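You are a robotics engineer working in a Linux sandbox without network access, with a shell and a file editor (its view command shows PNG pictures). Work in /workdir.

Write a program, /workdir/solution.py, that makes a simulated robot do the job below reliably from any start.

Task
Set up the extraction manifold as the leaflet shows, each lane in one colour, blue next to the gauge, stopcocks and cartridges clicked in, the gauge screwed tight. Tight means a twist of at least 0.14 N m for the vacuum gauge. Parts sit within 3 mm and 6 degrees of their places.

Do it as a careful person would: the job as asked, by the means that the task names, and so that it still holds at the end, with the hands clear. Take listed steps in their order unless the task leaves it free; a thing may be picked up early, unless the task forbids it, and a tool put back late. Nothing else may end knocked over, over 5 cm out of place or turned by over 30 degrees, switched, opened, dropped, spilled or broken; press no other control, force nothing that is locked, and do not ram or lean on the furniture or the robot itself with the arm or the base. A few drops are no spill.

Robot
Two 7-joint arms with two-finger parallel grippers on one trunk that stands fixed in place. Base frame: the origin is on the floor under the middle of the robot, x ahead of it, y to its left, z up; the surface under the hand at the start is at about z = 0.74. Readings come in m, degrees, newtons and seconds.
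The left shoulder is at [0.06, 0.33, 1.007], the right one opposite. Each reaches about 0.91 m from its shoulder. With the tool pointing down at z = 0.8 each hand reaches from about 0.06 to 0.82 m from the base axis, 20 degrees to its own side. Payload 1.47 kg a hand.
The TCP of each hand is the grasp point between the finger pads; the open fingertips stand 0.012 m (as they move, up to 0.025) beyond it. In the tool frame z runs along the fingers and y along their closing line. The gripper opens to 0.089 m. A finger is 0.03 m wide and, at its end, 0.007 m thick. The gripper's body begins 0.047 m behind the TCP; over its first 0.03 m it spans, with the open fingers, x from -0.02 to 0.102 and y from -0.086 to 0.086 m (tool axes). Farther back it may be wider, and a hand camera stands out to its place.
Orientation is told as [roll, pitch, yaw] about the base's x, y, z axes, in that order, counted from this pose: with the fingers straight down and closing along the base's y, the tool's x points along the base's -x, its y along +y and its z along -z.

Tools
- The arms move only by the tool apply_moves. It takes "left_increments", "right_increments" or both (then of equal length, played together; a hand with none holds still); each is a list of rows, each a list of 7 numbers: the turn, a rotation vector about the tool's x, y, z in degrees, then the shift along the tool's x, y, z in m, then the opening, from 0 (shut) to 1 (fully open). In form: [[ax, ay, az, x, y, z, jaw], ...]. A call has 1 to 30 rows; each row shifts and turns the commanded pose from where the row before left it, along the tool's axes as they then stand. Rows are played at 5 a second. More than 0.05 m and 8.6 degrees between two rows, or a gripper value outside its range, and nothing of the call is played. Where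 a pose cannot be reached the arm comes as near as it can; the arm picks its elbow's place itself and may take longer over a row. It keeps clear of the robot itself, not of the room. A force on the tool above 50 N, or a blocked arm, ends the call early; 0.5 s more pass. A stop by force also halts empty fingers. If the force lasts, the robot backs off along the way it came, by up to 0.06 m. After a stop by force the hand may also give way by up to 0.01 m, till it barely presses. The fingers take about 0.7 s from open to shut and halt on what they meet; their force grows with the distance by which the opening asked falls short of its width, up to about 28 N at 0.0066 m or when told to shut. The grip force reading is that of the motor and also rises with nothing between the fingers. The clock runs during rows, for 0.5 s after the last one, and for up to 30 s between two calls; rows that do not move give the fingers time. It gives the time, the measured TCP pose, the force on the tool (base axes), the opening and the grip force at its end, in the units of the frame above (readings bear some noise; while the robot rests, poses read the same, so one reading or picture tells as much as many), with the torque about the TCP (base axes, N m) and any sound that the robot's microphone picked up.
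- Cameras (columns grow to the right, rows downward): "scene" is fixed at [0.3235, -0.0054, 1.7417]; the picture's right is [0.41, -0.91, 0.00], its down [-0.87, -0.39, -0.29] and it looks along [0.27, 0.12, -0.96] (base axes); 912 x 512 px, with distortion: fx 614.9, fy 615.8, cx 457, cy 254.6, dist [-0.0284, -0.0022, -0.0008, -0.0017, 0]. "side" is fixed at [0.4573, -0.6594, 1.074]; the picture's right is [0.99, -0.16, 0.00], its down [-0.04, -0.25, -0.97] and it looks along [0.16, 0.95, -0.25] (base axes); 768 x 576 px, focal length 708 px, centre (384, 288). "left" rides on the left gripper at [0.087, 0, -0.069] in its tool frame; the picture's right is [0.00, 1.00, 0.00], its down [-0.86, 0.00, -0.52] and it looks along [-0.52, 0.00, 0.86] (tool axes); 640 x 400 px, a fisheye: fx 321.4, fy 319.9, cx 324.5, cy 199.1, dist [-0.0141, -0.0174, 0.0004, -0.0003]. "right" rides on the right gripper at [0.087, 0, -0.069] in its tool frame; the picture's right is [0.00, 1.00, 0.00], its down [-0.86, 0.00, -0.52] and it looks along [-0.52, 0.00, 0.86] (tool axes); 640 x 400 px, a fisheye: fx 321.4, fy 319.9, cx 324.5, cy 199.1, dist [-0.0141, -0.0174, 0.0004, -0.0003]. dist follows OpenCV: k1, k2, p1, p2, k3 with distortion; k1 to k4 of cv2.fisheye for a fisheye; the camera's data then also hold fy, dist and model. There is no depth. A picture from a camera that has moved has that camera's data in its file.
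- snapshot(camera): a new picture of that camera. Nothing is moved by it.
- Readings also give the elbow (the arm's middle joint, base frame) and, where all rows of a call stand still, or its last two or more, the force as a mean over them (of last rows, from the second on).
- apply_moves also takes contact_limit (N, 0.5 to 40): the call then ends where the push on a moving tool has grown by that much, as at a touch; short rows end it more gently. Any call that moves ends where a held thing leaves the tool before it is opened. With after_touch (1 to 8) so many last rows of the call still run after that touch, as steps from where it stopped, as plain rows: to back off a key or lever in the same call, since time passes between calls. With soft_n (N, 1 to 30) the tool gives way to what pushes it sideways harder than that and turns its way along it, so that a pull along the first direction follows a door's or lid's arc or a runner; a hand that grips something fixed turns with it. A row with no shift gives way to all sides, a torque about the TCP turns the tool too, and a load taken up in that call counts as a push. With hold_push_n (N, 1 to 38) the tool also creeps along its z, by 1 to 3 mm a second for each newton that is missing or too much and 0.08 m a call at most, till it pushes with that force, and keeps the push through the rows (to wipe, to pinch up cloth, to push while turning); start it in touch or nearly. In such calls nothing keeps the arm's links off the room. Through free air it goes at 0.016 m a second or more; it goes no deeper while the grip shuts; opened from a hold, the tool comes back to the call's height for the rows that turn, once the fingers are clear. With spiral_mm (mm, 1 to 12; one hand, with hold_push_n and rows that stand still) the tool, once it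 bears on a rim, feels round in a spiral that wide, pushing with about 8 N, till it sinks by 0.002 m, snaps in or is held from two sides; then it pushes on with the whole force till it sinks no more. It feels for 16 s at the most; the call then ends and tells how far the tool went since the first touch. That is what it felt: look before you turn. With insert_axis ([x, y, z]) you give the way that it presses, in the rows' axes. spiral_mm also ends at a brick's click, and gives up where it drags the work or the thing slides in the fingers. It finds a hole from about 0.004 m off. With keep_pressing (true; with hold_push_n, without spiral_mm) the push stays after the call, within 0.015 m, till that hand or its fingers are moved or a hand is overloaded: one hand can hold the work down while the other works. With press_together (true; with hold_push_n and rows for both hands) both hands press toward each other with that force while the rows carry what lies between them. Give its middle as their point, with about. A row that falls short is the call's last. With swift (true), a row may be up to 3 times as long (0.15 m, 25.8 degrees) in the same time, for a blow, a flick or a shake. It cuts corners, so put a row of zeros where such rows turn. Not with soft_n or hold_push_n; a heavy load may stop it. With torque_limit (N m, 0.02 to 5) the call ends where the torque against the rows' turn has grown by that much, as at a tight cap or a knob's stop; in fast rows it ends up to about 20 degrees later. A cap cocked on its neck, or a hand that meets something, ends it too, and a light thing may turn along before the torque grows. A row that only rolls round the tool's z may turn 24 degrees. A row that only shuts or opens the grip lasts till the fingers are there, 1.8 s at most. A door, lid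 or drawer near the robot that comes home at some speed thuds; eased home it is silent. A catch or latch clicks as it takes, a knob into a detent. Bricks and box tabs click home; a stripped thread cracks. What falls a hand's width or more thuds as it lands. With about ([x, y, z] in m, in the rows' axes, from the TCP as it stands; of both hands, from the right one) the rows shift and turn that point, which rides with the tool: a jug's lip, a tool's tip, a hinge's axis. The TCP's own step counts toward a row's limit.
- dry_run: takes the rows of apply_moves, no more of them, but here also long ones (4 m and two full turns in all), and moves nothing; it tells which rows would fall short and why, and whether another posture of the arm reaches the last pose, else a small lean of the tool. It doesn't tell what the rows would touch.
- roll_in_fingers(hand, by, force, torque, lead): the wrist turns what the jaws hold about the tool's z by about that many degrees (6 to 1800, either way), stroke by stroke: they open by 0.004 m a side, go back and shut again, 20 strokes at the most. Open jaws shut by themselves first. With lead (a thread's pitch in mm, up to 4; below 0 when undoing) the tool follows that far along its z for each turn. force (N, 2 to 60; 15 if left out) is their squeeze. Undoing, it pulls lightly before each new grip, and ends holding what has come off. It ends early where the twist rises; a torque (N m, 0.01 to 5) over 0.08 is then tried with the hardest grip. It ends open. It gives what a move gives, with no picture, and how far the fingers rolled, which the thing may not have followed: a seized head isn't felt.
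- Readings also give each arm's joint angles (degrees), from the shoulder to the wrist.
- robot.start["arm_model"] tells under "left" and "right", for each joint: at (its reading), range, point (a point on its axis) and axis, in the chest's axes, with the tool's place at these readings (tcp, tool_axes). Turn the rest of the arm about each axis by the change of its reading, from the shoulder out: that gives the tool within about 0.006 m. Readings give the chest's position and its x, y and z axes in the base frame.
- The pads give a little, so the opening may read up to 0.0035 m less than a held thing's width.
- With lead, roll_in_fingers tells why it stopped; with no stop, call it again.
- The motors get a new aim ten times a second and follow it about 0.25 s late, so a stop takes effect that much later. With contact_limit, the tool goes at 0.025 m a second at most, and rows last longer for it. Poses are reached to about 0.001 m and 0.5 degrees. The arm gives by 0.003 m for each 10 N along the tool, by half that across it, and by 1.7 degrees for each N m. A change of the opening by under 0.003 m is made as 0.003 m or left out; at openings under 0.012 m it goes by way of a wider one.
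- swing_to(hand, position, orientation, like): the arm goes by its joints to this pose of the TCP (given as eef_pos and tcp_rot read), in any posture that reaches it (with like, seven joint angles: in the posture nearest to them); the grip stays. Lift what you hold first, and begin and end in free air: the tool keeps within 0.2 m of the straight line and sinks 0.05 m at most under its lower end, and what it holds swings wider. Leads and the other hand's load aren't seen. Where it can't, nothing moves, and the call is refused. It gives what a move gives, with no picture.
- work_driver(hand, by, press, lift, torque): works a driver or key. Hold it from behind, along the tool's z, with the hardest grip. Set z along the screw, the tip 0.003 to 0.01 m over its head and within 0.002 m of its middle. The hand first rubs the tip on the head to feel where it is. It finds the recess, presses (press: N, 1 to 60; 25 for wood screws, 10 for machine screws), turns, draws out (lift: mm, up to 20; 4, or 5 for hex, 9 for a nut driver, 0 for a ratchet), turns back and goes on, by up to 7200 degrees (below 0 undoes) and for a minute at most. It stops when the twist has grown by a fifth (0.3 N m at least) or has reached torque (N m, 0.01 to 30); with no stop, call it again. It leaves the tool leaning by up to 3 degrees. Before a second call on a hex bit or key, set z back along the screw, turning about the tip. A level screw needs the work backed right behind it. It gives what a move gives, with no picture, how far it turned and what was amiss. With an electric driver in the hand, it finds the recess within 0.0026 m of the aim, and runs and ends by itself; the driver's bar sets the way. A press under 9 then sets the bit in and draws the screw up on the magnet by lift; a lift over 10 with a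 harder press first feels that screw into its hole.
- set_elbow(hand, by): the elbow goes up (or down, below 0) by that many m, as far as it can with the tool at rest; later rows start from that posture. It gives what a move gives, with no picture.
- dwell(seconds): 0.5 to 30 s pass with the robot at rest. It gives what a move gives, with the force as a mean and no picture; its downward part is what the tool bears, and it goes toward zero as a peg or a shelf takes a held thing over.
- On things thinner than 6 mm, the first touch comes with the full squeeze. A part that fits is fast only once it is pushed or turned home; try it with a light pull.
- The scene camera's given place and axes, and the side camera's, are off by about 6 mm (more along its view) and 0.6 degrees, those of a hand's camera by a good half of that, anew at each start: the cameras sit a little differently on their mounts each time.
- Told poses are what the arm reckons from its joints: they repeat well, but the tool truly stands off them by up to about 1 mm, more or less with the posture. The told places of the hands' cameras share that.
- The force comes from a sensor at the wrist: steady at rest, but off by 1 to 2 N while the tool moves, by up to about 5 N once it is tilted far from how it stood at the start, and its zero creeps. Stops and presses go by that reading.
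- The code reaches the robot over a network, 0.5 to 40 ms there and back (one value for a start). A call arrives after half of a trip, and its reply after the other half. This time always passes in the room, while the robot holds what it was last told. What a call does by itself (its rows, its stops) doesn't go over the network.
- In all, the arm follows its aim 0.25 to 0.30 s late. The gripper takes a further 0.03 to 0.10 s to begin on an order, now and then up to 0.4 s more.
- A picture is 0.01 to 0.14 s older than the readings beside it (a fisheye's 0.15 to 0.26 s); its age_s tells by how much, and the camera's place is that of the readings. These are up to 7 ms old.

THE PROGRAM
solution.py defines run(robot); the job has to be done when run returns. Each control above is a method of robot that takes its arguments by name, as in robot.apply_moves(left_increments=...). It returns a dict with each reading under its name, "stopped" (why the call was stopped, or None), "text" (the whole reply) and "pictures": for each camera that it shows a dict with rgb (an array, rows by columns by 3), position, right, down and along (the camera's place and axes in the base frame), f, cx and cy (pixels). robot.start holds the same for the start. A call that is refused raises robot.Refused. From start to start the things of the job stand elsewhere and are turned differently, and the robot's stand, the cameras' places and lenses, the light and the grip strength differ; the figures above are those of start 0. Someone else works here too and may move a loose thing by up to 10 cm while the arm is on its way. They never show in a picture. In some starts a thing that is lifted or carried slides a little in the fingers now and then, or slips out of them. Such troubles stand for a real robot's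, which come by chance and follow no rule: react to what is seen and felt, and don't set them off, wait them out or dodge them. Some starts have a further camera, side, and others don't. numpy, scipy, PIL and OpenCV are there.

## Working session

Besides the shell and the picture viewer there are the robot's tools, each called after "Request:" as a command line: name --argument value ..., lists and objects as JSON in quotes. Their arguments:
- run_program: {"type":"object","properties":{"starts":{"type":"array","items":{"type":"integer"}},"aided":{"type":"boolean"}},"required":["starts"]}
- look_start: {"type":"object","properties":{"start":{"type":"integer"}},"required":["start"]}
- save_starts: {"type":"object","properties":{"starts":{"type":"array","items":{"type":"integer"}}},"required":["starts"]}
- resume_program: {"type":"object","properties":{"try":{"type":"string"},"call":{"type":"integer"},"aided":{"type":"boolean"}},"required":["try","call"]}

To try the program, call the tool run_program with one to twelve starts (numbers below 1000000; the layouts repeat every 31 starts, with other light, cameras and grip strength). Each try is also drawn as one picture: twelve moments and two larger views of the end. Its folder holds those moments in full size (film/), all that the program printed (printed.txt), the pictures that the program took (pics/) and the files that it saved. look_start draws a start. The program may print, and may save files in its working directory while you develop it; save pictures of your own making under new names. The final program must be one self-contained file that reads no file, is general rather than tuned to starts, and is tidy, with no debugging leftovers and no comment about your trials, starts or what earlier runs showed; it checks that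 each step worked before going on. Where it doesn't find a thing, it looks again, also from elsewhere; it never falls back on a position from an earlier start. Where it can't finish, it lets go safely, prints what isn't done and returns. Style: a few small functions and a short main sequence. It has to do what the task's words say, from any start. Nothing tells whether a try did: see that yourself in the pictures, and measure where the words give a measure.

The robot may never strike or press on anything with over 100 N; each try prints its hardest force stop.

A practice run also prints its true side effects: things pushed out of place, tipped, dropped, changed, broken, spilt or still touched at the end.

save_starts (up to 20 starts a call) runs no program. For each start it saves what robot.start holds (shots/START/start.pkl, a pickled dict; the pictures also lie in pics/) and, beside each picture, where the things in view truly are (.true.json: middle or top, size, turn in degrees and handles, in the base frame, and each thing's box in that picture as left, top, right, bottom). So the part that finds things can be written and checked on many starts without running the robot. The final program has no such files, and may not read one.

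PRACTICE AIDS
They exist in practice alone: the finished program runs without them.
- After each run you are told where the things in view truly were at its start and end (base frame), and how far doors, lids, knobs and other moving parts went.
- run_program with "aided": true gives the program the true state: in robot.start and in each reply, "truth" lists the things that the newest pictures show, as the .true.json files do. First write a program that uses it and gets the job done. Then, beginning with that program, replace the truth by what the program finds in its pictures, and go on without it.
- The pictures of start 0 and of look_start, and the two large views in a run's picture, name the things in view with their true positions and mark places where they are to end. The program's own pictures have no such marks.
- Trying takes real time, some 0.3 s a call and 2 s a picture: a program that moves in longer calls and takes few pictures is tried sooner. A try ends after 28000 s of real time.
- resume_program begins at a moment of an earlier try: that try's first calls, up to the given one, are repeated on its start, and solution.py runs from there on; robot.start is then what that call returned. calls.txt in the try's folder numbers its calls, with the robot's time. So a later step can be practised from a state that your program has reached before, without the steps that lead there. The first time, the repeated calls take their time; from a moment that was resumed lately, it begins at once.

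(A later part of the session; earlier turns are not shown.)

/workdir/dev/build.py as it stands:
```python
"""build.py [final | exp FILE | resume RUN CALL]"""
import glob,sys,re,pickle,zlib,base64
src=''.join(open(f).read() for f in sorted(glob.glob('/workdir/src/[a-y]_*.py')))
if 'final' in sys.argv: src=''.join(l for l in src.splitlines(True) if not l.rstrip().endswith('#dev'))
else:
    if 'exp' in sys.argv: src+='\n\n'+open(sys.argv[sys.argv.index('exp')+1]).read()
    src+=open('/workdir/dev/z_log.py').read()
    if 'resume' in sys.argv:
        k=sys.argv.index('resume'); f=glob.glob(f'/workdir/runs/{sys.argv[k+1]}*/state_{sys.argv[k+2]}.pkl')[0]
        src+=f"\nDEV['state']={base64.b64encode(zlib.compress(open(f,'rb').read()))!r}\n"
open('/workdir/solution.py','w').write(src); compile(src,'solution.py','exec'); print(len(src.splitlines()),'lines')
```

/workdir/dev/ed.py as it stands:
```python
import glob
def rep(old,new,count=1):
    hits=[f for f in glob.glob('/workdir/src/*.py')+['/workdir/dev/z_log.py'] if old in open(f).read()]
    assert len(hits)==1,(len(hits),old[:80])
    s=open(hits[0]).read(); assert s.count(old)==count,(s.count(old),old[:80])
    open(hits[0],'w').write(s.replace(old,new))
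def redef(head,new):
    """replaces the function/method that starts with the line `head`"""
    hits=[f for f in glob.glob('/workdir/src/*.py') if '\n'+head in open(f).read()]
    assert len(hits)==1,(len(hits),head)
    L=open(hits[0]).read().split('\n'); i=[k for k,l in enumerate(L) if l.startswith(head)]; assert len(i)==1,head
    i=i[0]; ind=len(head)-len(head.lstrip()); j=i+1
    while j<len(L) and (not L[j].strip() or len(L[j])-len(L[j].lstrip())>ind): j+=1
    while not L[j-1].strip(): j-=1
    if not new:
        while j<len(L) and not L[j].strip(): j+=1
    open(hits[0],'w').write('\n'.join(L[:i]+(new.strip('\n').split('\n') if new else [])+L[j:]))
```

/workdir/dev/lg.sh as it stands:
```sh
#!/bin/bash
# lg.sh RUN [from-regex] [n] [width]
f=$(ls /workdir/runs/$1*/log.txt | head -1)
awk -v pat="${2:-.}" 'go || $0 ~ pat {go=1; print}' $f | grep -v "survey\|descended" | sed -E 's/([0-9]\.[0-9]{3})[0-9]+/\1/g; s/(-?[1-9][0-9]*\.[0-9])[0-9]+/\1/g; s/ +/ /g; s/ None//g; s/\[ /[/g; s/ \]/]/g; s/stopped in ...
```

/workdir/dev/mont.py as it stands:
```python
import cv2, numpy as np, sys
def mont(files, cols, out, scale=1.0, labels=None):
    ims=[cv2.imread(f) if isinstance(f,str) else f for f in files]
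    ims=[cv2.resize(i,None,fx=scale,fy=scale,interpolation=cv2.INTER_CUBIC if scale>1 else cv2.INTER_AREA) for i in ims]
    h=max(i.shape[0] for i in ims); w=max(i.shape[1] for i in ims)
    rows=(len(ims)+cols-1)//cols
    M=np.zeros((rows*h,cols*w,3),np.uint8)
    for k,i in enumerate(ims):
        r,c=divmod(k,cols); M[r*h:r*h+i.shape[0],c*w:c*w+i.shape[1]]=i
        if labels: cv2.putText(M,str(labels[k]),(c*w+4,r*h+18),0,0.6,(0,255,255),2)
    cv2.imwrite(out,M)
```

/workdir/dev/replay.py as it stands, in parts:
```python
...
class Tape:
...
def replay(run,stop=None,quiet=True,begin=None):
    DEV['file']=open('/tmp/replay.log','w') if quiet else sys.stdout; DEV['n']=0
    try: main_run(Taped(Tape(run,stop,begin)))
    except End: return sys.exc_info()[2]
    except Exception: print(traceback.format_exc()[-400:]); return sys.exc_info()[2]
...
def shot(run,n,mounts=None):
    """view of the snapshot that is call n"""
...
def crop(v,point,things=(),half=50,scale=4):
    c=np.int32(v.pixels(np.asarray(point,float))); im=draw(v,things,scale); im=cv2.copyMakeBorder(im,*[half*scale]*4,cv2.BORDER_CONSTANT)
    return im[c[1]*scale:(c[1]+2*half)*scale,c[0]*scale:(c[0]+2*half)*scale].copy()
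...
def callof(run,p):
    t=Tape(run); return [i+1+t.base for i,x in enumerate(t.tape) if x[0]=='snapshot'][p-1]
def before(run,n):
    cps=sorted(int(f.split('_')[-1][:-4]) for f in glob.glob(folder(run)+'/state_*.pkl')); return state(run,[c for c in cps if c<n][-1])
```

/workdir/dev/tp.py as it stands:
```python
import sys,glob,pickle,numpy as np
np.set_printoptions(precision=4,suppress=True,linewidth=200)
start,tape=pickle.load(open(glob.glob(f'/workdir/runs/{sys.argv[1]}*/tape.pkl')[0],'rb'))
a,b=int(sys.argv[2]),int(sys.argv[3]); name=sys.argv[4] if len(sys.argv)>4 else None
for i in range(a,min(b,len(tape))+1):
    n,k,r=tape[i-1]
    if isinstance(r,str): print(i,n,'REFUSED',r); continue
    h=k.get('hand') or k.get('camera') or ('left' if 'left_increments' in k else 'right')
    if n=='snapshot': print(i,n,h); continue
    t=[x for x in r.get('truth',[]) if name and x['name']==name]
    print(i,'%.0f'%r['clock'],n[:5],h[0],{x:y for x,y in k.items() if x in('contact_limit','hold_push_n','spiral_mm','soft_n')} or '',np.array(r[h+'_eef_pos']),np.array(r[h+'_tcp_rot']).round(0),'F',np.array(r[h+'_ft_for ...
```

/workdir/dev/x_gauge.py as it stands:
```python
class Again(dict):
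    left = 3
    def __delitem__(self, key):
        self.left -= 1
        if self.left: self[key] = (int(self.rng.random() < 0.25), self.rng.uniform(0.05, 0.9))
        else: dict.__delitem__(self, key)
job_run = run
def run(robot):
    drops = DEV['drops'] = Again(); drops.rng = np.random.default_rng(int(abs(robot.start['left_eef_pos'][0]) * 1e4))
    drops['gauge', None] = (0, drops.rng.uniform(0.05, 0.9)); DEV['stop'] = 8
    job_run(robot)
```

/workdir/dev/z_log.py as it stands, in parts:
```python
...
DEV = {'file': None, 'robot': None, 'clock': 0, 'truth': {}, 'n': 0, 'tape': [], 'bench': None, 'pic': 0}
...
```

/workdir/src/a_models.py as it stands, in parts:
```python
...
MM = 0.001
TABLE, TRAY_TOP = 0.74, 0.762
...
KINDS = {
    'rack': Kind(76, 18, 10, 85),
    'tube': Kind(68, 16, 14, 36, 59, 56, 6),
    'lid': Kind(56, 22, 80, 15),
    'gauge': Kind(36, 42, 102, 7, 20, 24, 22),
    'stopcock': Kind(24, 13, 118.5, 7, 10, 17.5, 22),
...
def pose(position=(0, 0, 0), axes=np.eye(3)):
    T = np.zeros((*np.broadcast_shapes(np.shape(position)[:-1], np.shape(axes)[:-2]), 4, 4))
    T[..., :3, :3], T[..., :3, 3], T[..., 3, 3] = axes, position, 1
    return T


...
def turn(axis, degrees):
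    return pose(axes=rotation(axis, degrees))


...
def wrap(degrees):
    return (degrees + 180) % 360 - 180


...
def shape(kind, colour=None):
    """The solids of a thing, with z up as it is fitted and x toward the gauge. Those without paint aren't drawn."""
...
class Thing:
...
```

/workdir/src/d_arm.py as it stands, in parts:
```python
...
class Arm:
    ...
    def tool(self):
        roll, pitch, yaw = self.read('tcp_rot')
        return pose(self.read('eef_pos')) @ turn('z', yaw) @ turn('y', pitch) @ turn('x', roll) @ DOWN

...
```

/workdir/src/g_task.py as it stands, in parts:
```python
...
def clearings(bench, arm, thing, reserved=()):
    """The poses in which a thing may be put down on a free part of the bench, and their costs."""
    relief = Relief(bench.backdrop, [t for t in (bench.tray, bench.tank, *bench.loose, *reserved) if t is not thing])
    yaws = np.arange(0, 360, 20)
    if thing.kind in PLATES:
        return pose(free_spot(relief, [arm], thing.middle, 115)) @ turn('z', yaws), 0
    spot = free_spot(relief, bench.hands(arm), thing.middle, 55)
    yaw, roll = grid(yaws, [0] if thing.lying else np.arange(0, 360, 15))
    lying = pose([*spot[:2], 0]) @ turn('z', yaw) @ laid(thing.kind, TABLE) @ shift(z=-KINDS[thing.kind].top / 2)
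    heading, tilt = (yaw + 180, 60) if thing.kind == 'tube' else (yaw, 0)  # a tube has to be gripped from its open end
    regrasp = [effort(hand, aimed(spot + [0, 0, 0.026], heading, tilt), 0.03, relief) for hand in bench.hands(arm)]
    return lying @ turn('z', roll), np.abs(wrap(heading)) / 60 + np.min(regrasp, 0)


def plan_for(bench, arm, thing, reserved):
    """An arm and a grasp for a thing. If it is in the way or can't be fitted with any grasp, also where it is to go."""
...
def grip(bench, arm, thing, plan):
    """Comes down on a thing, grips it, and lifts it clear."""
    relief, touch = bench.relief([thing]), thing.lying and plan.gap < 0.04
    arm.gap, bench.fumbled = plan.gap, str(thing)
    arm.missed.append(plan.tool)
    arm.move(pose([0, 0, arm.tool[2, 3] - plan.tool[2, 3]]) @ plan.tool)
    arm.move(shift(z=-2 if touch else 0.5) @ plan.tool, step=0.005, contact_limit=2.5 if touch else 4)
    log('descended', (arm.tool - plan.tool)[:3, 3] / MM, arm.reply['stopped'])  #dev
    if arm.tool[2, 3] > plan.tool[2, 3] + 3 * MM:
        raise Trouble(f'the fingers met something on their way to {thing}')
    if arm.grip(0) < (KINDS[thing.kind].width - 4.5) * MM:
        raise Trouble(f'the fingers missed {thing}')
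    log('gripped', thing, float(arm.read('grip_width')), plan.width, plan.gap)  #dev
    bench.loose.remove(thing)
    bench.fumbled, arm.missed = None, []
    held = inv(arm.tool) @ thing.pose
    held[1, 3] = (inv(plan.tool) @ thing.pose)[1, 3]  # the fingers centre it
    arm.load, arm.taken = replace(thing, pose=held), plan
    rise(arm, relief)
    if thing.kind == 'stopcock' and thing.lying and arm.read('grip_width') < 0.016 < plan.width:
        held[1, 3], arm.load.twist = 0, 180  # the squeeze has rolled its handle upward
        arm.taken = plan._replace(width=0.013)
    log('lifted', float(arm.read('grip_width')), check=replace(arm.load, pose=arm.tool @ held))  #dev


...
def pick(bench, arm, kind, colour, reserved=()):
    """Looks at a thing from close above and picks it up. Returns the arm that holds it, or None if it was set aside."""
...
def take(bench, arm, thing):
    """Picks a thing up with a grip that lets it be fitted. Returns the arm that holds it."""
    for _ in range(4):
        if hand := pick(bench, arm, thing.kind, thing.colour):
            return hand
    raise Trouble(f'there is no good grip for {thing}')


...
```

Request:
run_program --starts '[99,100,102,105]' --aided true

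```text
start 99: the program ran to its end; ended at 506 s after 265 calls; force stops 0; side effects: none; picture: runs/035_start99/film.png
truly, at the start (base frame, m): manifold tank middle [0.663, 0.127, 0.795], turned -90.0 degrees; tube rack middle [0.496, 0.175, 0.778], turned 166.0 degrees; manifold lid middle [0.606, 0.329, 0.768], turned 8.0 degrees; red collection tube middle [0.688, -0.135, 0.78], turned 90.0 degrees; yellow collection tube middle [0.596, -0.135, 0.78], turned 90.0 degrees; green collection tube middle [0.734, -0.135, 0.78], turned 90.0 degrees; blue collection tube middle [0.642, -0.135, 0.78], turned 90.0 degrees; red stopcock middle [0.638, -0.055, 0.77], turned -90.0 degrees; red cartridge middle [0.554, -0.203, 0.748], turned -45.0 degrees; yellow stopcock middle [0.714, -0.017, 0.745], turned -175.0 degrees; yellow cartridge middle [0.688, -0.095, 0.781], turned 90.0 degrees; green stopcock middle [0.684, -0.055, 0.77], turned -90.0 degrees; green cartridge middle [0.596, -0.095, 0.781], turned 90.0 degrees; blue stopcock middle [0.576, -0.006, 0.746], turned 63.0 degrees; blue cartridge middle [0.773, -0.075, 0.748], turned -98.0 degrees; vacuum gauge middle [0.546, -0.095, 0.78], turned -90.0 degrees
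truly, at the end (base frame, m): manifold tank middle [0.406, -0.001, 0.795], turned -88.0 degrees; tube rack middle [0.405, 0.023, 0.788], turned -88.0 degrees; manifold lid middle [0.406, 0.023, 0.848], turned -88.0 degrees; red collection tube middle [0.403, 0.097, 0.788], turned 62.0 degrees; yellow collection tube middle [0.403, 0.059, 0.788], turned 78.0 degrees; green collection tube middle [0.406, -0.012, 0.788], turned -179.0 degrees; blue collection tube middle [0.407, -0.049, 0.788], turned 76.0 degrees; red stopcock middle [0.638, -0.055, 0.77], turned -90.0 degrees; red cartridge middle [0.554, -0.203, 0.748], turned -45.0 degrees; yellow stopcock middle [0.714, -0.017, 0.745], turned -175.0 degrees; yellow cartridge middle [0.688, -0.095, 0.781], turned 90.0 degrees; green stopcock middle [0.684, -0.055, 0.77], turned -90.0 degrees; green cartridge middle [0.596, -0.095, 0.781], turned 90.0 degrees; blue stopcock middle [0.576, -0.006, 0.746], turned 63.0 degrees; blue cartridge middle [0.773, -0.075, 0.748], turned -98.0 degrees; vacuum gauge middle [0.41, -0.114, 0.858], turned -90.0 degrees
Trouble: the gauge slipped out of the fingers.
Trouble: the gauge slipped out of the fingers.
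Trouble: the gauge slipped out of the fingers.
CRASH SystemError('dev stop')

start 100: the program ran to its end; ended at 870 s after 438 calls; force stops 0; side effects: none; picture: runs/035_start100/film.png
truly, at the start (base frame, m): manifold tank middle [0.543, 0.121, 0.795], turned 14.0 degrees; tube rack middle [0.422, -0.028, 0.778], turned 4.0 degrees; manifold lid middle [0.634, 0.295, 0.768], turned 6.0 degrees; red collection tube middle [0.688, -0.185, 0.78], turned 90.0 degrees; yellow collection tube middle [0.596, -0.185, 0.78], turned 90.0 degrees; green collection tube middle [0.734, -0.185, 0.78], turned 90.0 degrees; blue collection tube middle [0.642, -0.185, 0.78], turned 90.0 degrees; red stopcock middle [0.657, -0.066, 0.745], turned 10.0 degrees; red cartridge middle [0.642, -0.145, 0.781], turned 90.0 degrees; yellow stopcock middle [0.769, -0.091, 0.746], turned 167.0 degrees; yellow cartridge middle [0.611, -0.246, 0.748], turned -34.0 degrees; green stopcock middle [0.76, -0.062, 0.745], turned -128.0 degrees; green cartridge middle [0.596, -0.145, 0.781], turned 90.0 degrees; blue stopcock middle [0.592, -0.051, 0.745], turned -59.0 degrees; blue cartridge middle [0.737, -0.246, 0.748], turned 38.0 degrees; vacuum gauge middle [0.546, -0.145, 0.78], turned -90.0 degrees
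truly, at the end (base frame, m): manifold tank middle [0.387, -0.038, 0.795], turned 13.0 degrees; tube rack middle [0.363, -0.042, 0.788], turned 13.0 degrees; manifold lid middle [0.364, -0.043, 0.848], turned 13.0 degrees; red collection tube middle [0.292, -0.058, 0.788], turned 87.0 degrees; yellow collection tube middle [0.329, -0.051, 0.788], turned -153.0 degrees; green collection tube middle [0.397, -0.034, 0.788], turned 162.0 degrees; blue collection tube middle [0.434, -0.026, 0.788], turned 177.0 degrees; red stopcock middle [0.657, -0.066, 0.745], turned 10.0 degrees; red cartridge middle [0.642, -0.145, 0.781], turned 90.0 degrees; yellow stopcock middle [0.769, -0.091, 0.746], turned 167.0 degrees; yellow cartridge middle [0.611, -0.246, 0.748], turned -34.0 degrees; green stopcock middle [0.76, -0.062, 0.745], turned -128.0 degrees; green cartridge middle [0.596, -0.145, 0.781], turned 90.0 degrees; blue stopcock middle [0.592, -0.051, 0.745], turned -59.0 degrees; blue cartridge middle [0.737, -0.246, 0.748], turned 38.0 degrees; vacuum gauge middle [0.436, -0.154, 0.758], turned -110.0 degrees
Trouble: the lid slipped out of the fingers.
Trouble: the gauge slipped out of the fingers.
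Trouble: the fingers missed the gauge.
Trouble: the gauge could not be picked up.
Trouble: the gauge could not be picked up.
Trouble: the gauge could not be picked up.
Trouble: the gauge could not be picked up.
Trouble: the gauge could not be picked up.
Gave up. Not fitted: the gauge, the green stopcock, the yellow stopcock, the blue stopcock, the red stopcock, the blue cartridge, the green cartridge, the yellow cartridge, the red cartridge

start 102: the program ran to its end; ended at 925 s after 590 calls; force stops 0; side effects: none; picture: runs/035_start102/film.png
truly, at the start (base frame, m): manifold tank middle [0.723, 0.246, 0.795], turned -97.0 degrees; tube rack middle [0.477, 0.224, 0.778], turned -148.0 degrees; manifold lid middle [0.548, 0.456, 0.768], turned -100.0 degrees; red collection tube middle [0.688, -0.035, 0.78], turned 90.0 degrees; yellow collection tube middle [0.596, -0.035, 0.78], turned 90.0 degrees; green collection tube middle [0.734, -0.035, 0.78], turned 90.0 degrees; blue collection tube middle [0.642, -0.035, 0.78], turned 90.0 degrees; red stopcock middle [0.695, -0.124, 0.751], turned -112.0 degrees; red cartridge middle [0.665, -0.126, 0.748], turned -120.0 degrees; yellow stopcock middle [0.775, 0.062, 0.745], turned 27.0 degrees; yellow cartridge middle [0.688, 0.005, 0.781], turned 90.0 degrees; green stopcock middle [0.684, 0.045, 0.77], turned -90.0 degrees; green cartridge middle [0.575, -0.103, 0.748], turned 106.0 degrees; blue stopcock middle [0.592, 0.045, 0.77], turned -90.0 degrees; blue cartridge middle [0.872, -0.101, 0.748], turned 152.0 degrees; vacuum gauge middle [0.546, 0.005, 0.78], turned -90.0 degrees
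truly, at the end (base frame, m): manifold tank middle [0.429, -0.016, 0.795], turned -96.0 degrees; tube rack middle [0.432, 0.008, 0.788], turned -96.0 degrees; manifold lid middle [0.431, 0.006, 0.848], turned -96.0 degrees; red collection tube middle [0.439, 0.08, 0.788], turned 130.0 degrees; yellow collection tube middle [0.435, 0.042, 0.788], turned -111.0 degrees; green collection tube middle [0.427, -0.027, 0.788], turned 144.0 degrees; blue collection tube middle [0.423, -0.065, 0.788], turned 99.0 degrees; red stopcock middle [0.695, -0.124, 0.751], turned -112.0 degrees; red cartridge middle [0.665, -0.126, 0.748], turned -120.0 degrees; yellow stopcock middle [0.775, 0.062, 0.745], turned 27.0 degrees; yellow cartridge middle [0.688, 0.005, 0.781], turned 90.0 degrees; green stopcock middle [0.684, 0.045, 0.77], turned -90.0 degrees; green cartridge middle [0.575, -0.103, 0.748], turned 106.0 degrees; blue stopcock middle [0.592, 0.045, 0.77], turned -90.0 degrees; blue cartridge middle [0.872, -0.101, 0.748], turned 152.0 degrees; vacuum gauge middle [0.497, -0.004, 0.758], turned -87.0 degrees
Trouble: the gauge slipped out of the fingers.
Trouble: the gauge slipped out of the fingers.
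Trouble: the gauge could not be picked up.
Trouble: the gauge could not be picked up.
Trouble: the gauge could not be picked up.
Trouble: the gauge could not be picked up.
Trouble: the gauge could not be picked up.
Gave up. Not fitted: the gauge, the green stopcock, the yellow stopcock, the blue stopcock, the red stopcock, the blue cartridge, the green cartridge, the yellow cartridge, the red cartridge

start 105: the program ran to its end; ended at 688 s after 352 calls; force stops 0; side effects: none; picture: runs/035_start105/film.png
truly, at the start (base frame, m): manifold tank middle [0.463, 0.111, 0.795], turned 99.0 degrees; tube rack middle [0.635, 0.106, 0.778], turned 87.0 degrees; manifold lid middle [0.684, 0.274, 0.768], turned -176.0 degrees; red collection tube middle [0.739, -0.222, 0.78], turned 91.0 degrees; yellow collection tube middle [0.647, -0.224, 0.78], turned 91.0 degrees; green collection tube middle [0.785, -0.221, 0.78], turned 91.0 degrees; blue collection tube middle [0.693, -0.223, 0.78], turned 91.0 degrees; red stopcock middle [0.717, -0.252, 0.745], turned -87.0 degrees; red cartridge middle [0.668, -0.272, 0.748], turned 107.0 degrees; yellow stopcock middle [0.78, -0.141, 0.77], turned -89.0 degrees; yellow cartridge middle [0.738, -0.182, 0.781], turned 91.0 degrees; green stopcock middle [0.734, -0.142, 0.77], turned -89.0 degrees; green cartridge middle [0.684, -0.352, 0.748], turned -67.0 degrees; blue stopcock middle [0.642, -0.144, 0.77], turned -89.0 degrees; blue cartridge middle [0.764, -0.335, 0.748], turned -107.0 degrees; vacuum gauge middle [0.596, -0.185, 0.78], turned -89.0 degrees
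truly, at the end (base frame, m): manifold tank middle [0.463, 0.112, 0.795], turned 99.0 degrees; tube rack middle [0.466, 0.09, 0.788], turned 99.0 degrees; manifold lid middle [0.467, 0.089, 0.848], turned 99.0 degrees; red collection tube middle [0.477, 0.017, 0.788], turned -34.0 degrees; yellow collection tube middle [0.471, 0.055, 0.788], turned 41.0 degrees; green collection tube middle [0.46, 0.124, 0.788], turned 26.0 degrees; blue collection tube middle [0.454, 0.162, 0.788], turned 40.0 degrees; red stopcock middle [0.717, -0.252, 0.745], turned -87.0 degrees; red cartridge middle [0.668, -0.272, 0.748], turned 107.0 degrees; yellow stopcock middle [0.78, -0.141, 0.77], turned -89.0 degrees; yellow cartridge middle [0.738, -0.182, 0.781], turned 91.0 degrees; green stopcock middle [0.734, -0.142, 0.77], turned -89.0 degrees; green cartridge middle [0.684, -0.352, 0.748], turned -67.0 degrees; blue stopcock middle [0.642, -0.144, 0.77], turned -89.0 degrees; blue cartridge middle [0.764, -0.335, 0.748], turned -107.0 degrees; vacuum gauge middle [0.446, 0.223, 0.858], turned 25.0 degrees
Trouble: the gauge slipped out of the fingers.
Trouble: the fingers missed the gauge.
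Trouble: the fingers missed the gauge.
Trouble: the gauge slipped out of the fingers.
Trouble: the fingers missed the gauge.
Trouble: the gauge slipped out of the fingers.
CRASH SystemError('dev stop')
```

```bash
cd /workdir; for s in 100 102 105; do echo "--- $s"; dev/lg.sh 035_start$s "===== the gauge" 300 140 | grep -v "measure\|inspect\|lifted\|=====" | awk '/awkward/{n++; if(n>3) next} {print}' | tail -n +4 | head -$([ $s = 105 ] && echo 48 || echo 17); done; cd dev; cat > g3.py <<'E'
from replay import *
DEV['file']=open('/tmp/replay.log','w')
ims=[];labs=[]
for a in sys.argv[1:]:
    run,ps=a.split(':'); t=Tape(run)
    for q in map(int,ps.split(',')):
        n=callof(run,q); T={}
        for _,k,r in t.tape[:n]:
            if not isinstance(r,str): T.update({x['name']:x for x in r.get('truth',[])})
        p=T['vacuum gauge']['centre']
        v=shot(run,n); sc=v.picture['model']!='fisheye'
        im=crop(v,p,(),75 if sc else 150,4 if sc else 2)[::2,::2]
        ims.append(im if im.shape[:2]==(300,300) else np.zeros((300,300,3),np.uint8)); labs.append(run[-3:]+' '+str(q)+'S'*sc+' t%d'%T['vacuum gauge']['tilt'])
mont(ims,4,'/workdir/view/a.png',1,labs)
E
```

```text
--- 100
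 338 #203 p34 TEST DROP gauge [0.483 -0.108 0.894]
 338 #203 p34 TROUBLE gauge slipped out of fingers 
 362 #212 p36 awkward gauge inf [err [4. -15.2 -0.5]]
 369 #218 p38 hover gauge 1.2 False ((0.736), ([0.018, 0.265, 0.]),) [err [-0.7 -0.7 0.]]
 369 #218 p38 plan right 1.1 direct 0.054 [1. -0.3 -0.] [-0. 0. -1.]
 375 #221 p38 TROUBLE fingers missed gauge 
 394 #230 p40 awkward gauge inf [err [-0.8 -1.6 0.] tilt 180]
 403 #234 p41 awkward gauge inf [err [-0.1 -0.8 0.] tilt 180]
 472 #263 p48 TROUBLE gauge could not be picked up 
 567 #305 p58 TROUBLE gauge could not be picked up 
 668 #347 p68 TROUBLE gauge could not be picked up 
 765 #389 p78 TROUBLE gauge could not be picked up 
 863 #431 p88 TROUBLE gauge could not be picked up 
 870 #435 p88 END cpu 261.5
--- 102
 358 #215 p38 TEST DROP gauge [0.523 -0.01 0.877]
 358 #215 p38 TROUBLE gauge slipped out of fingers 
 381 #227 p41 hover gauge 0.492 False ((0.839), ([2.6, 0.168, 0.]),) [err [0.2 0.7 0.]]
 381 #227 p41 plan right 0.277 direct 0.054 [0.9 -0.5 -0.] [-0. 0. -1.]
 386 #230 p41 gripped gauge 0.042 0.042 0.054
 388 #232 p41 TEST DROP gauge [0.498 -0.003 0.89]
 388 #232 p41 TROUBLE gauge slipped out of fingers 
 409 #241 p43 awkward gauge inf [err [-1.3 0.2 0.] tilt 180]
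 415 #245 p44 awkward gauge inf [err [-0.7 -0.4 0.] tilt 180]
 420 #248 p45 awkward gauge inf [err [-0.3 -0.6 0.] tilt 180]
 458 #273 p51 TROUBLE gauge could not be picked up 
 519 #313 p61 TROUBLE gauge could not be picked up 
 582 #353 p71 TROUBLE gauge could not be picked up 
 626 #380 p78 hover gauge 33.5 False
 641 #387 p80 search [0.496 -0.004 0.756] gauge 0.52 [err [-1.9 -0.3 0.] tilt 180]
 645 #390 p81 search [0.64 -0.036 0.762] [err [-1.9 -0.3 0.] tilt 180]
 650 #393 p82 search [0.437 -0.005 0.85] gauge 0.53 [err [0.2 -0.4 0.] tilt 180]
--- 105
 280 #172 p30 TEST DROP gauge [0.56 0.046 0.908]
 280 #172 p30 TROUBLE gauge slipped out of fingers 
 312 #186 p33 hover gauge 29.6 False ((0.488), ([0.067, -2.7, -0.]),) [err [-1.5 -0.3 0.]]
 312 #186 p33 plan right 29.5 aside 0.048 [1. 0.3 -0.] [-0. -0. -1.]
 319 #189 p33 TROUBLE fingers missed gauge 
 343 #203 p36 hover gauge 29.7 False ((0.542), ([0.868, -2.2, -0.]),) [err [-1. -0.4 0.]]
 343 #203 p36 plan right 29.6 aside 0.048 [0.9 0.4 -0.] [-0. -0. -1.]
 350 #206 p36 TROUBLE fingers missed gauge 
 372 #220 p39 hover gauge 29.4 False ((0.591), ([2.9, -1.4, -0.]),) [err [1.3 -0.2 0.]]
 372 #220 p39 plan right 29.1 aside 0.060 [0.8 -0.6 -0.] [-0. 0. -1.]
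 379 #223 p39 gripped gauge 0.045 0.042 0.060
 388 #227 p39 put down [0.22 0.237 -0.3] [err [0. -1. 0.]]
 397 #233 p40 hover gauge 4.1 False ((0.649), ([1.4, -0.678, 0.]),) [err [1.4 0.3 0.]]
 397 #233 p40 plan right 2.7 direct 0.054 [0.9 0.4 -0.2] [-0.2 -0.1 -1.]
 403 #236 p40 gripped gauge 0.042 0.042 0.054
 405 #238 p40 TEST DROP gauge [0.501 -0.068 0.894]
 405 #238 p40 TROUBLE gauge slipped out of fingers 
 434 #252 p43 hover gauge 30.1 False ((0.575), ([1.9, 0.259, -0.]),) [err [0.4 0.2 0.]]
 434 #252 p43 plan right 29.1 aside 0.048 [0.4 -0.9 -0.] [-0. 0. -1.]
 441 #255 p43 TROUBLE fingers missed gauge 
 469 #270 p46 hover gauge 31.4 False ((0.554), ([1.1, -0.999, -0.]),) [err [-0. -1.2 0.]]
 469 #270 p46 plan right 29.9 aside 0.059 [-0.4 -0.9 -0.] [0. 0. -1.]
 476 #273 p46 gripped gauge 0.044 0.042 0.059
 482 #276 p46 put down [0.033 0.134 -0.397] [err [0. -1. 0.]]
 491 #282 p47 hover gauge 4.0 False ((0.657), ([0.558, 2.8, 0.]),) [err [1.6 -0.3 0.]]
 491 #282 p47 plan right 2.7 direct 0.054 [0.9 0.4 -0.2] [-0.2 -0.1 -1.]
 497 #285 p47 gripped gauge 0.041 0.042 0.054
 499 #287 p47 TEST DROP gauge [0.501 -0.102 0.864]
 499 #287 p47 TROUBLE gauge slipped out of fingers 
 528 #300 p50 hover gauge 31.2 False ((0.552), ([3.6 , 0.825, 0.]),) [err [-0.3 0.2 0.] tilt 180]
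 528 #300 p50 plan right 30.2 aside 0.054 [0.2 0.8 -0.5] [-0.1 -0.5 -0.9]
 540 #303 p50 gripped gauge 0.042 0.042 0.054
 551 #307 p50 put down [0.89 -0.139 0.666] [err [0. -1. 0.]]
 558 #313 p51 hover gauge 3.1 False ((0.614), ([0.743, -0.749, 0.]),) [err [0.7 -0.7 0.]]
 558 #313 p51 plan right 2.6 direct 0.054 [0.8 -0.6 -0.2] [-0.1 0.1 -1.]
 565 #316 p51 gripped gauge 0.041 0.042 0.054
 582 #328 p52 lower [-0.054 -0.341 8.0] TOUCH [0.1 1.1 -0.3] [err [0.8 -0.4 1.1]]
 584 #329 p52 lower [0.346 -0.941 2.2] TOUCH [0.1 1.3 0.1] [err [0.1 0. 1.4]]
 647 #338 p52 text: ['fingers rolled: 720.0', 'strokes: 5']
 647 #338 p52 roll [0.446 0.223 0.886]
 685 #339 p52 text: ['fingers rolled: 329.0', 'strokes: 4', 'stopped: twist at wrist rose to torque asked for']
 685 #339 p52 roll twist at wrist rose to torque asked for [0.446 0.223 0.885]
 688 #343 p53 FITTED gauge [err [0.9 -0.3 2.]]
 688 #343 p53 CRASH run:1691 | run:1615 | run:1594 | work:1564 | checkpoint:1686 SystemError('dev stop')
 688 #343 p53 END cpu 85.4
```

```bash
cd /workdir/dev; python3 g3.py 035_start100:35,37,38,39 035_start102:42,43,44,45; python3 tp.py 035_start100 218 223 "vacuum gauge"; grep -A3 "#218" ../runs/035_start100/log.txt | cut -c1-150
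```

```text
218 snapshot right
219 370 apply r  [ 0.4953 -0.1118  0.8419] [  0.   0. 165.] F [-0.2 -0.2  0.2] w 0.0541 0.1   ([0.496, -0.112, 0.758], -44.0, 0)
220 374 apply r {'contact_limit': 4} [ 0.4951 -0.1137  0.7847] [  0.   0. 165.] F [-0.2  0.   0.1] w 0.0541 0.1   ([0.436, -0.154, 0.758], -110.0, 180)
221 375 apply r  [ 0.4951 -0.1137  0.7846] [  0.   0. 165.] F [-0.6 -0.2  0.2] w 0.0 14.7   ([0.436, -0.154, 0.758], -110.0, 180)
222 376 apply l  [0.3299 0.6598 1.0398] [  -0.    0. -180.] F [ 0.2 -0.1 -0.3] w 0.0304 0.1   ([0.436, -0.154, 0.758], -110.0, 180)
223 378 apply r  [ 0.4951 -0.1137  0.7846] [  0.   0. 165.] F [-0.7 -0.1  0.1] w 0.02 0.1   ([0.436, -0.154, 0.758], -110.0, 180)
  369 #218 p38 hover the gauge 1.269 False ((0.73698896), ([0.018, 0.265, 0.   ]), None) [err [-0.7 -0.7  0. ]]
  369 #218 p38 plan right 1.182 direct 0.054 [ 1.  -0.3 -0. ] [-0.  0. -1.]
  374 #220 p38 descended [-0.183 -1.026  0.512] None
  375 #221 p38 TROUBLE the fingers missed the gauge 
  375 #221 p38 ===== the gauge
```

View /workdir/view/a.png

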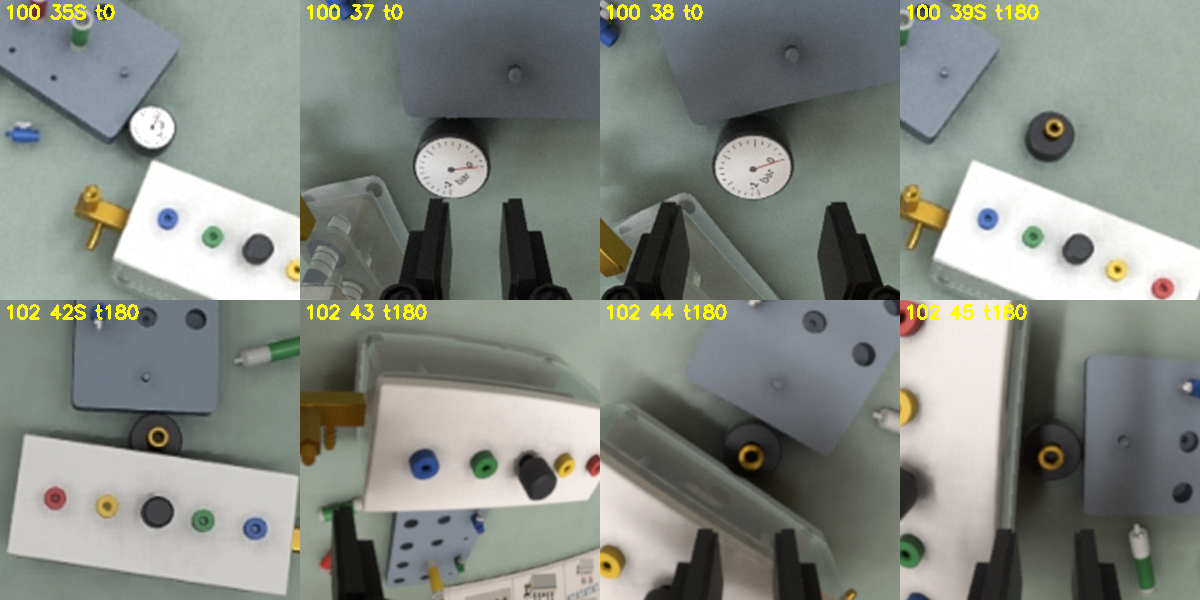

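```bash
cd /workdir/dev; python3 - <<'E'
from ed import *
rep("""    return lying @ turn('z', roll), np.abs(wrap(heading)) / 60 + np.min(regrasp, 0)
""","""    poses, costs = lying @ turn('z', roll), np.abs(wrap(heading)) / 60 + np.min(regrasp, 0)
    if thing.kind == 'gauge' and not thing.lying:  # if there is no room to tip it off its face, it is moved as it is
        unturned = pose(spot + [0, 0, 0.036]) @ turn('z', yaws) @ turn('y', 180)
        return np.vstack([poses, unturned]), np.r_[costs, np.full(len(yaws), 15)]
    return poses, costs
""")
rep("    if arm.grip(0) < (KINDS[thing.kind].width - 4.5) * MM:","    if arm.grip(0) < min(KINDS[thing.kind].width * MM, plan.width) - 4.5 * MM:")
E
cat > g4.py <<'E'
from replay import *
for run,n in (('035_start100',263),('035_start102',273)):
    b=before(run,n+1); t=Tape(run); T={}
    for _,k,r in t.tape[:n]:
        if not isinstance(r,str): T.update({x['name']:x for x in r.get('truth',[])})
    g=Thing('gauge',None,pose([*T['vacuum gauge']['centre'][:2],TABLE+0.036])@turn('y',180),1)
    b.loose=[t for t in b.loose if t.kind!='gauge']+[g]
    hand,plan,goals=plan_for(b,b.right,g,()); print(run,hand.name,plan.cost,plan.tool if plan.tool is None else plan.tool[:3,2],goals is not None)
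E
python3 g4.py
```

```text
035_start100 right 40.60460260389753 [ 0.  0. -1.] True
035_start102 right 43.45782614901345 [-0.174  0.    -0.985] True
```

```bash
cd /workdir/dev; python3 - <<'E'
from ed import *
rep("""    for _ in range(4):
        if hand := pick(""","""    for _ in range(5):
        if hand := pick(""")
E
sed -i "s/; DEV\['stop'\] = 8//; s/left = 3/left = 2/" x_gauge.py; cd ..; python3 dev/build.py exp dev/x_gauge.py
```

```text
1700 lines
```

Request:
run_program --starts '[100,102,106,108,109,112]' --aided true

```text
start 100: the program ran to its end; ended at 1182 s after 657 calls; force stops 0; side effects: none; picture: runs/036_start100/film.png
truly, at the start (base frame, m): manifold tank middle [0.543, 0.121, 0.795], turned 14.0 degrees; tube rack middle [0.422, -0.028, 0.778], turned 4.0 degrees; manifold lid middle [0.634, 0.295, 0.768], turned 6.0 degrees; red collection tube middle [0.688, -0.185, 0.78], turned 90.0 degrees; yellow collection tube middle [0.596, -0.185, 0.78], turned 90.0 degrees; green collection tube middle [0.734, -0.185, 0.78], turned 90.0 degrees; blue collection tube middle [0.642, -0.185, 0.78], turned 90.0 degrees; red stopcock middle [0.657, -0.066, 0.745], turned 10.0 degrees; red cartridge middle [0.642, -0.145, 0.781], turned 90.0 degrees; yellow stopcock middle [0.769, -0.091, 0.746], turned 167.0 degrees; yellow cartridge middle [0.611, -0.246, 0.748], turned -34.0 degrees; green stopcock middle [0.76, -0.062, 0.745], turned -128.0 degrees; green cartridge middle [0.596, -0.145, 0.781], turned 90.0 degrees; blue stopcock middle [0.592, -0.051, 0.745], turned -59.0 degrees; blue cartridge middle [0.737, -0.246, 0.748], turned 38.0 degrees; vacuum gauge middle [0.546, -0.145, 0.78], turned -90.0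 degrees
truly, at the end (base frame, m): manifold tank middle [0.386, -0.039, 0.795], turned 13.0 degrees; tube rack middle [0.362, -0.044, 0.788], turned 13.0 degrees; manifold lid middle [0.363, -0.043, 0.848], turned 13.0 degrees; red collection tube middle [0.291, -0.061, 0.788], turned -139.0 degrees; yellow collection tube middle [0.328, -0.051, 0.788], turned 163.0 degrees; green collection tube middle [0.396, -0.035, 0.788], turned 72.0 degrees; blue collection tube middle [0.433, -0.027, 0.788], turned 178.0 degrees; red stopcock middle [0.293, -0.063, 0.867], turned 13.0 degrees; red cartridge middle [0.293, -0.059, 0.91], turned -161.0 degrees; yellow stopcock middle [0.33, -0.055, 0.867], turned 13.0 degrees; yellow cartridge middle [0.329, -0.051, 0.91], turned -54.0 degrees; green stopcock middle [0.398, -0.039, 0.867], turned 12.0 degrees; green cartridge middle [0.397, -0.035, 0.91], turned 108.0 degrees; blue stopcock middle [0.435, -0.031, 0.867], turned 10.0 degrees; blue cartridge middle [0.434, -0.027, 0.91], turned -27.0 degrees; vacuum gauge middle [0.496, -0.013, 0.858], turned 145.0 degrees
Trouble: the gauge slipped out of the fingers.
Trouble: the gauge slipped out of the fingers.
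The manifold is set up.

start 102: the program ran to its end; ended at 1152 s after 653 calls; force stops 0; side effects: none; picture: runs/036_start102/film.png
truly, at the start (base frame, m): manifold tank middle [0.723, 0.246, 0.795], turned -97.0 degrees; tube rack middle [0.477, 0.224, 0.778], turned -148.0 degrees; manifold lid middle [0.548, 0.456, 0.768], turned -100.0 degrees; red collection tube middle [0.688, -0.035, 0.78], turned 90.0 degrees; yellow collection tube middle [0.596, -0.035, 0.78], turned 90.0 degrees; green collection tube middle [0.734, -0.035, 0.78], turned 90.0 degrees; blue collection tube middle [0.642, -0.035, 0.78], turned 90.0 degrees; red stopcock middle [0.695, -0.124, 0.751], turned -112.0 degrees; red cartridge middle [0.665, -0.126, 0.748], turned -120.0 degrees; yellow stopcock middle [0.775, 0.062, 0.745], turned 27.0 degrees; yellow cartridge middle [0.688, 0.005, 0.781], turned 90.0 degrees; green stopcock middle [0.684, 0.045, 0.77], turned -90.0 degrees; green cartridge middle [0.575, -0.103, 0.748], turned 106.0 degrees; blue stopcock middle [0.592, 0.045, 0.77], turned -90.0 degrees; blue cartridge middle [0.872, -0.101, 0.748], turned 152.0 degrees; vacuum gauge middle [0.546, 0.005, 0.78], turned -90.0 degrees
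truly, at the end (base frame, m): manifold tank middle [0.426, -0.015, 0.795], turned -96.0 degrees; tube rack middle [0.428, 0.01, 0.788], turned -96.0 degrees; manifold lid middle [0.429, 0.009, 0.848], turned -96.0 degrees; red collection tube middle [0.435, 0.083, 0.788], turned 130.0 degrees; yellow collection tube middle [0.431, 0.045, 0.788], turned -95.0 degrees; green collection tube middle [0.424, -0.026, 0.788], turned 161.0 degrees; blue collection tube middle [0.421, -0.063, 0.788], turned 145.0 degrees; red stopcock middle [0.433, 0.082, 0.867], turned -97.0 degrees; red cartridge middle [0.436, 0.081, 0.91], turned -163.0 degrees; yellow stopcock middle [0.429, 0.044, 0.867], turned -94.0 degrees; yellow cartridge middle [0.433, 0.044, 0.91], turned 69.0 degrees; green stopcock middle [0.422, -0.026, 0.867], turned -98.0 degrees; green cartridge middle [0.426, -0.026, 0.91], turned 157.0 degrees; blue stopcock middle [0.418, -0.063, 0.867], turned -97.0 degrees; blue cartridge middle [0.422, -0.064, 0.91], turned 166.0 degrees; vacuum gauge middle [0.415, -0.127, 0.858], turned -118.0 degrees
Trouble: the gauge slipped out of the fingers.
Trouble: the gauge slipped out of the fingers.
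The manifold is set up.

start 106: the program ran to its end; ended at 1097 s after 616 calls; force stops 0; side effects: none; picture: runs/036_start106/film.png
truly, at the start (base frame, m): manifold tank middle [0.663, 0.177, 0.795], turned -90.0 degrees; tube rack middle [0.479, 0.17, 0.778], turned -163.0 degrees; manifold lid middle [0.568, 0.426, 0.768], turned 53.0 degrees; red collection tube middle [0.688, -0.085, 0.78], turned 90.0 degrees; yellow collection tube middle [0.596, -0.085, 0.78], turned 90.0 degrees; green collection tube middle [0.734, -0.085, 0.78], turned 90.0 degrees; blue collection tube middle [0.642, -0.085, 0.78], turned 90.0 degrees; red stopcock middle [0.638, -0.005, 0.77], turned -90.0 degrees; red cartridge middle [0.567, -0.157, 0.748], turned -25.0 degrees; yellow stopcock middle [0.729, 0.028, 0.745], turned -73.0 degrees; yellow cartridge middle [0.705, -0.163, 0.748], turned -160.0 degrees; green stopcock middle [0.684, -0.005, 0.77], turned -90.0 degrees; green cartridge middle [0.596, -0.045, 0.781], turned 90.0 degrees; blue stopcock middle [0.627, 0.023, 0.748], turned 89.0 degrees; blue cartridge middle [0.774, -0.115, 0.748], turned 153.0 degrees; vacuum gauge middle [0.546, -0.045, 0.78], turned -90.0 degrees
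truly, at the end (base frame, m): manifold tank middle [0.403, 0.005, 0.795], turned -89.0 degrees; tube rack middle [0.402, 0.028, 0.788], turned -89.0 degrees; manifold lid middle [0.403, 0.027, 0.848], turned -89.0 degrees; red collection tube middle [0.401, 0.102, 0.788], turned 69.0 degrees; yellow collection tube middle [0.401, 0.064, 0.788], turned 77.0 degrees; green collection tube middle [0.403, -0.007, 0.788], turned -179.0 degrees; blue collection tube middle [0.403, -0.044, 0.788], turned 31.0 degrees; red stopcock middle [0.398, 0.1, 0.867], turned -88.0 degrees; red cartridge middle [0.401, 0.1, 0.91], turned 179.0 degrees; yellow stopcock middle [0.398, 0.062, 0.867], turned -89.0 degrees; yellow cartridge middle [0.402, 0.062, 0.91], turned -5.0 degrees; green stopcock middle [0.4, -0.007, 0.867], turned -91.0 degrees; green cartridge middle [0.404, -0.007, 0.91], turned 89.0 degrees; blue stopcock middle [0.401, -0.045, 0.867], turned -91.0 degrees; blue cartridge middle [0.405, -0.046, 0.91], turned 174.0 degrees; vacuum gauge middle [0.405, -0.108, 0.858], turned -34.0 degrees
Trouble: the gauge slipped out of the fingers.
Trouble: the gauge slipped out of the fingers.
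The manifold is set up.

start 108: the program ran to its end; ended at 701 s after 414 calls; force stops 0; side effects: none; picture: runs/036_start108/film.png
truly, at the start (base frame, m): manifold tank middle [0.702, 0.082, 0.795], turned -88.0 degrees; tube rack middle [0.55, 0.126, 0.778], turned 54.0 degrees; manifold lid middle [0.58, 0.327, 0.768], turned 30.0 degrees; red collection tube middle [0.688, -0.185, 0.78], turned 90.0 degrees; yellow collection tube middle [0.596, -0.185, 0.78], turned 90.0 degrees; green collection tube middle [0.734, -0.185, 0.78], turned 90.0 degrees; blue collection tube middle [0.642, -0.185, 0.78], turned 90.0 degrees; red stopcock middle [0.633, -0.071, 0.745], turned -139.0 degrees; red cartridge middle [0.557, -0.227, 0.748], turned -2.0 degrees; yellow stopcock middle [0.738, -0.067, 0.745], turned 89.0 degrees; yellow cartridge middle [0.688, -0.145, 0.781], turned 90.0 degrees; green stopcock middle [0.673, -0.063, 0.745], turned -1.0 degrees; green cartridge middle [0.596, -0.145, 0.781], turned 90.0 degrees; blue stopcock middle [0.592, -0.105, 0.77], turned -90.0 degrees; blue cartridge middle [0.805, -0.202, 0.748], turned -19.0 degrees; vacuum gauge middle [0.546, -0.145, 0.78], turned -90.0 degrees
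truly, at the end (base frame, m): manifold tank middle [0.392, 0.012, 0.795], turned -88.0 degrees; tube rack middle [0.39, 0.035, 0.788], turned -88.0 degrees; manifold lid middle [0.391, 0.036, 0.848], turned -87.0 degrees; red collection tube middle [0.387, 0.109, 0.788], turned 63.0 degrees; yellow collection tube middle [0.388, 0.07, 0.788], turned 78.0 degrees; green collection tube middle [0.391, 0.0, 0.788], turned 78.0 degrees; blue collection tube middle [0.393, -0.038, 0.788], turned 63.0 degrees; red stopcock middle [0.633, -0.071, 0.745], turned -139.0 degrees; red cartridge middle [0.557, -0.227, 0.748], turned -2.0 degrees; yellow stopcock middle [0.738, -0.067, 0.745], turned 89.0 degrees; yellow cartridge middle [0.688, -0.145, 0.781], turned 90.0 degrees; green stopcock middle [0.673, -0.063, 0.745], turned -1.0 degrees; green cartridge middle [0.596, -0.145, 0.781], turned 90.0 degrees; blue stopcock middle [0.592, -0.105, 0.77], turned -90.0 degrees; blue cartridge middle [0.805, -0.202, 0.748], turned -19.0 degrees; vacuum gauge middle [0.493, -0.046, 0.758], turned -66.0 degrees
Trouble: the gauge slipped out of the fingers.
Trouble: the gauge slipped out of the fingers.
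Trouble: the gauge could not be picked up.
Trouble: the gauge could not be picked up.
Trouble: the gauge could not be picked up.
Trouble: the gauge could not be picked up.
Trouble: the gauge could not be picked up.
Gave up. Not fitted: the gauge, the green stopcock, the yellow stopcock, the blue stopcock, the red stopcock, the blue cartridge, the green cartridge, the yellow cartridge, the red cartridge

start 109: the program ran to its end; ended at 1091 s after 622 calls; force stops 0; side effects: none; picture: runs/036_start109/film.png
truly, at the start (base frame, m): manifold tank middle [0.705, 0.087, 0.795], turned -110.0 degrees; tube rack middle [0.464, 0.113, 0.778], turned 163.0 degrees; manifold lid middle [0.576, 0.299, 0.768], turned -7.0 degrees; red collection tube middle [0.707, -0.18, 0.78], turned 86.0 degrees; yellow collection tube middle [0.615, -0.173, 0.78], turned 86.0 degrees; green collection tube middle [0.753, -0.183, 0.78], turned 86.0 degrees; blue collection tube middle [0.661, -0.177, 0.78], turned 86.0 degrees; red stopcock middle [0.663, -0.097, 0.77], turned -94.0 degrees; red cartridge middle [0.664, -0.137, 0.781], turned 86.0 degrees; yellow stopcock middle [0.804, -0.115, 0.745], turned -170.0 degrees; yellow cartridge middle [0.717, -0.248, 0.748], turned -55.0 degrees; green stopcock middle [0.709, -0.1, 0.77], turned -94.0 degrees; green cartridge middle [0.618, -0.134, 0.781], turned 86.0 degrees; blue stopcock middle [0.617, -0.093, 0.77], turned -94.0 degrees; blue cartridge middle [0.756, -0.144, 0.781], turned 86.0 degrees; vacuum gauge middle [0.568, -0.13, 0.78], turned -94.0 degrees
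truly, at the end (base frame, m): manifold tank middle [0.472, -0.042, 0.795], turned -110.0 degrees; tube rack middle [0.478, -0.021, 0.788], turned -110.0 degrees; manifold lid middle [0.48, -0.02, 0.848], turned -110.0 degrees; red collection tube middle [0.503, 0.048, 0.788], turned 171.0 degrees; yellow collection tube middle [0.49, 0.012, 0.788], turned 51.0 degrees; green collection tube middle [0.466, -0.054, 0.788], turned 110.0 degrees; blue collection tube middle [0.453, -0.089, 0.788], turned 48.0 degrees; red stopcock middle [0.501, 0.05, 0.867], turned -112.0 degrees; red cartridge middle [0.506, 0.049, 0.91], turned 73.0 degrees; yellow stopcock middle [0.488, 0.014, 0.867], turned -110.0 degrees; yellow cartridge middle [0.492, 0.013, 0.91], turned -44.0 degrees; green stopcock middle [0.465, -0.051, 0.867], turned -112.0 degrees; green cartridge middle [0.469, -0.052, 0.91], turned 96.0 degrees; blue stopcock middle [0.452, -0.087, 0.867], turned -110.0 degrees; blue cartridge middle [0.455, -0.088, 0.91], turned 81.0 degrees; vacuum gauge middle [0.433, -0.148, 0.858], turned 120.0 degrees
Trouble: the gauge slipped out of the fingers.
Trouble: the gauge slipped out of the fingers.
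Trouble: the blue stopcock does not stand in its port.
Trouble: the blue stopcock does not stand in its port.
The manifold is set up.

start 112: the program ran to its end; ended at 1445 s after 798 calls; force stops 0; side effects: none; picture: runs/036_start112/film.png
truly, at the start (base frame, m): manifold tank middle [0.713, 0.206, 0.795], turned -102.0 degrees; tube rack middle [0.482, 0.233, 0.778], turned 87.0 degrees; manifold lid middle [0.696, 0.46, 0.768], turned -50.0 degrees; red collection tube middle [0.653, -0.109, 0.78], turned 92.0 degrees; yellow collection tube middle [0.561, -0.112, 0.78], turned 92.0 degrees; green collection tube middle [0.699, -0.107, 0.78], turned 92.0 degrees; blue collection tube middle [0.607, -0.111, 0.78], turned 92.0 degrees; red stopcock middle [0.611, -0.143, 0.745], turned 53.0 degrees; red cartridge middle [0.606, -0.071, 0.781], turned 92.0 degrees; yellow stopcock middle [0.793, 0.031, 0.745], turned 113.0 degrees; yellow cartridge middle [0.665, -0.157, 0.748], turned -36.0 degrees; green stopcock middle [0.646, -0.029, 0.77], turned -88.0 degrees; green cartridge middle [0.56, -0.072, 0.781], turned 92.0 degrees; blue stopcock middle [0.554, -0.033, 0.77], turned -88.0 degrees; blue cartridge middle [0.822, -0.041, 0.748], turned 55.0 degrees; vacuum gauge middle [0.51, -0.074, 0.78], turned -88.0 degrees
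truly, at the end (base frame, m): manifold tank middle [0.418, 0.093, 0.795], turned -103.0 degrees; tube rack middle [0.422, 0.117, 0.788], turned -103.0 degrees; manifold lid middle [0.424, 0.116, 0.848], turned -103.0 degrees; red collection tube middle [0.438, 0.189, 0.788], turned -127.0 degrees; yellow collection tube middle [0.429, 0.152, 0.788], turned 65.0 degrees; green collection tube middle [0.414, 0.084, 0.788], turned 73.0 degrees; blue collection tube middle [0.406, 0.046, 0.788], turned 63.0 degrees; red stopcock middle [0.436, 0.188, 0.867], turned -103.0 degrees; red cartridge middle [0.44, 0.189, 0.91], turned 88.0 degrees; yellow stopcock middle [0.428, 0.151, 0.867], turned -105.0 degrees; yellow cartridge middle [0.431, 0.15, 0.91], turned -36.0 degrees; green stopcock middle [0.412, 0.083, 0.867], turned -104.0 degrees; green cartridge middle [0.416, 0.083, 0.91], turned -178.0 degrees; blue stopcock middle [0.404, 0.046, 0.867], turned -105.0 degrees; blue cartridge middle [0.408, 0.045, 0.91], turned 151.0 degrees; vacuum gauge middle [0.393, -0.017, 0.858], turned 109.0 degrees
Trouble: the gauge slipped out of the fingers.
Trouble: the gauge slipped out of the fingers.
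The manifold is set up.
```

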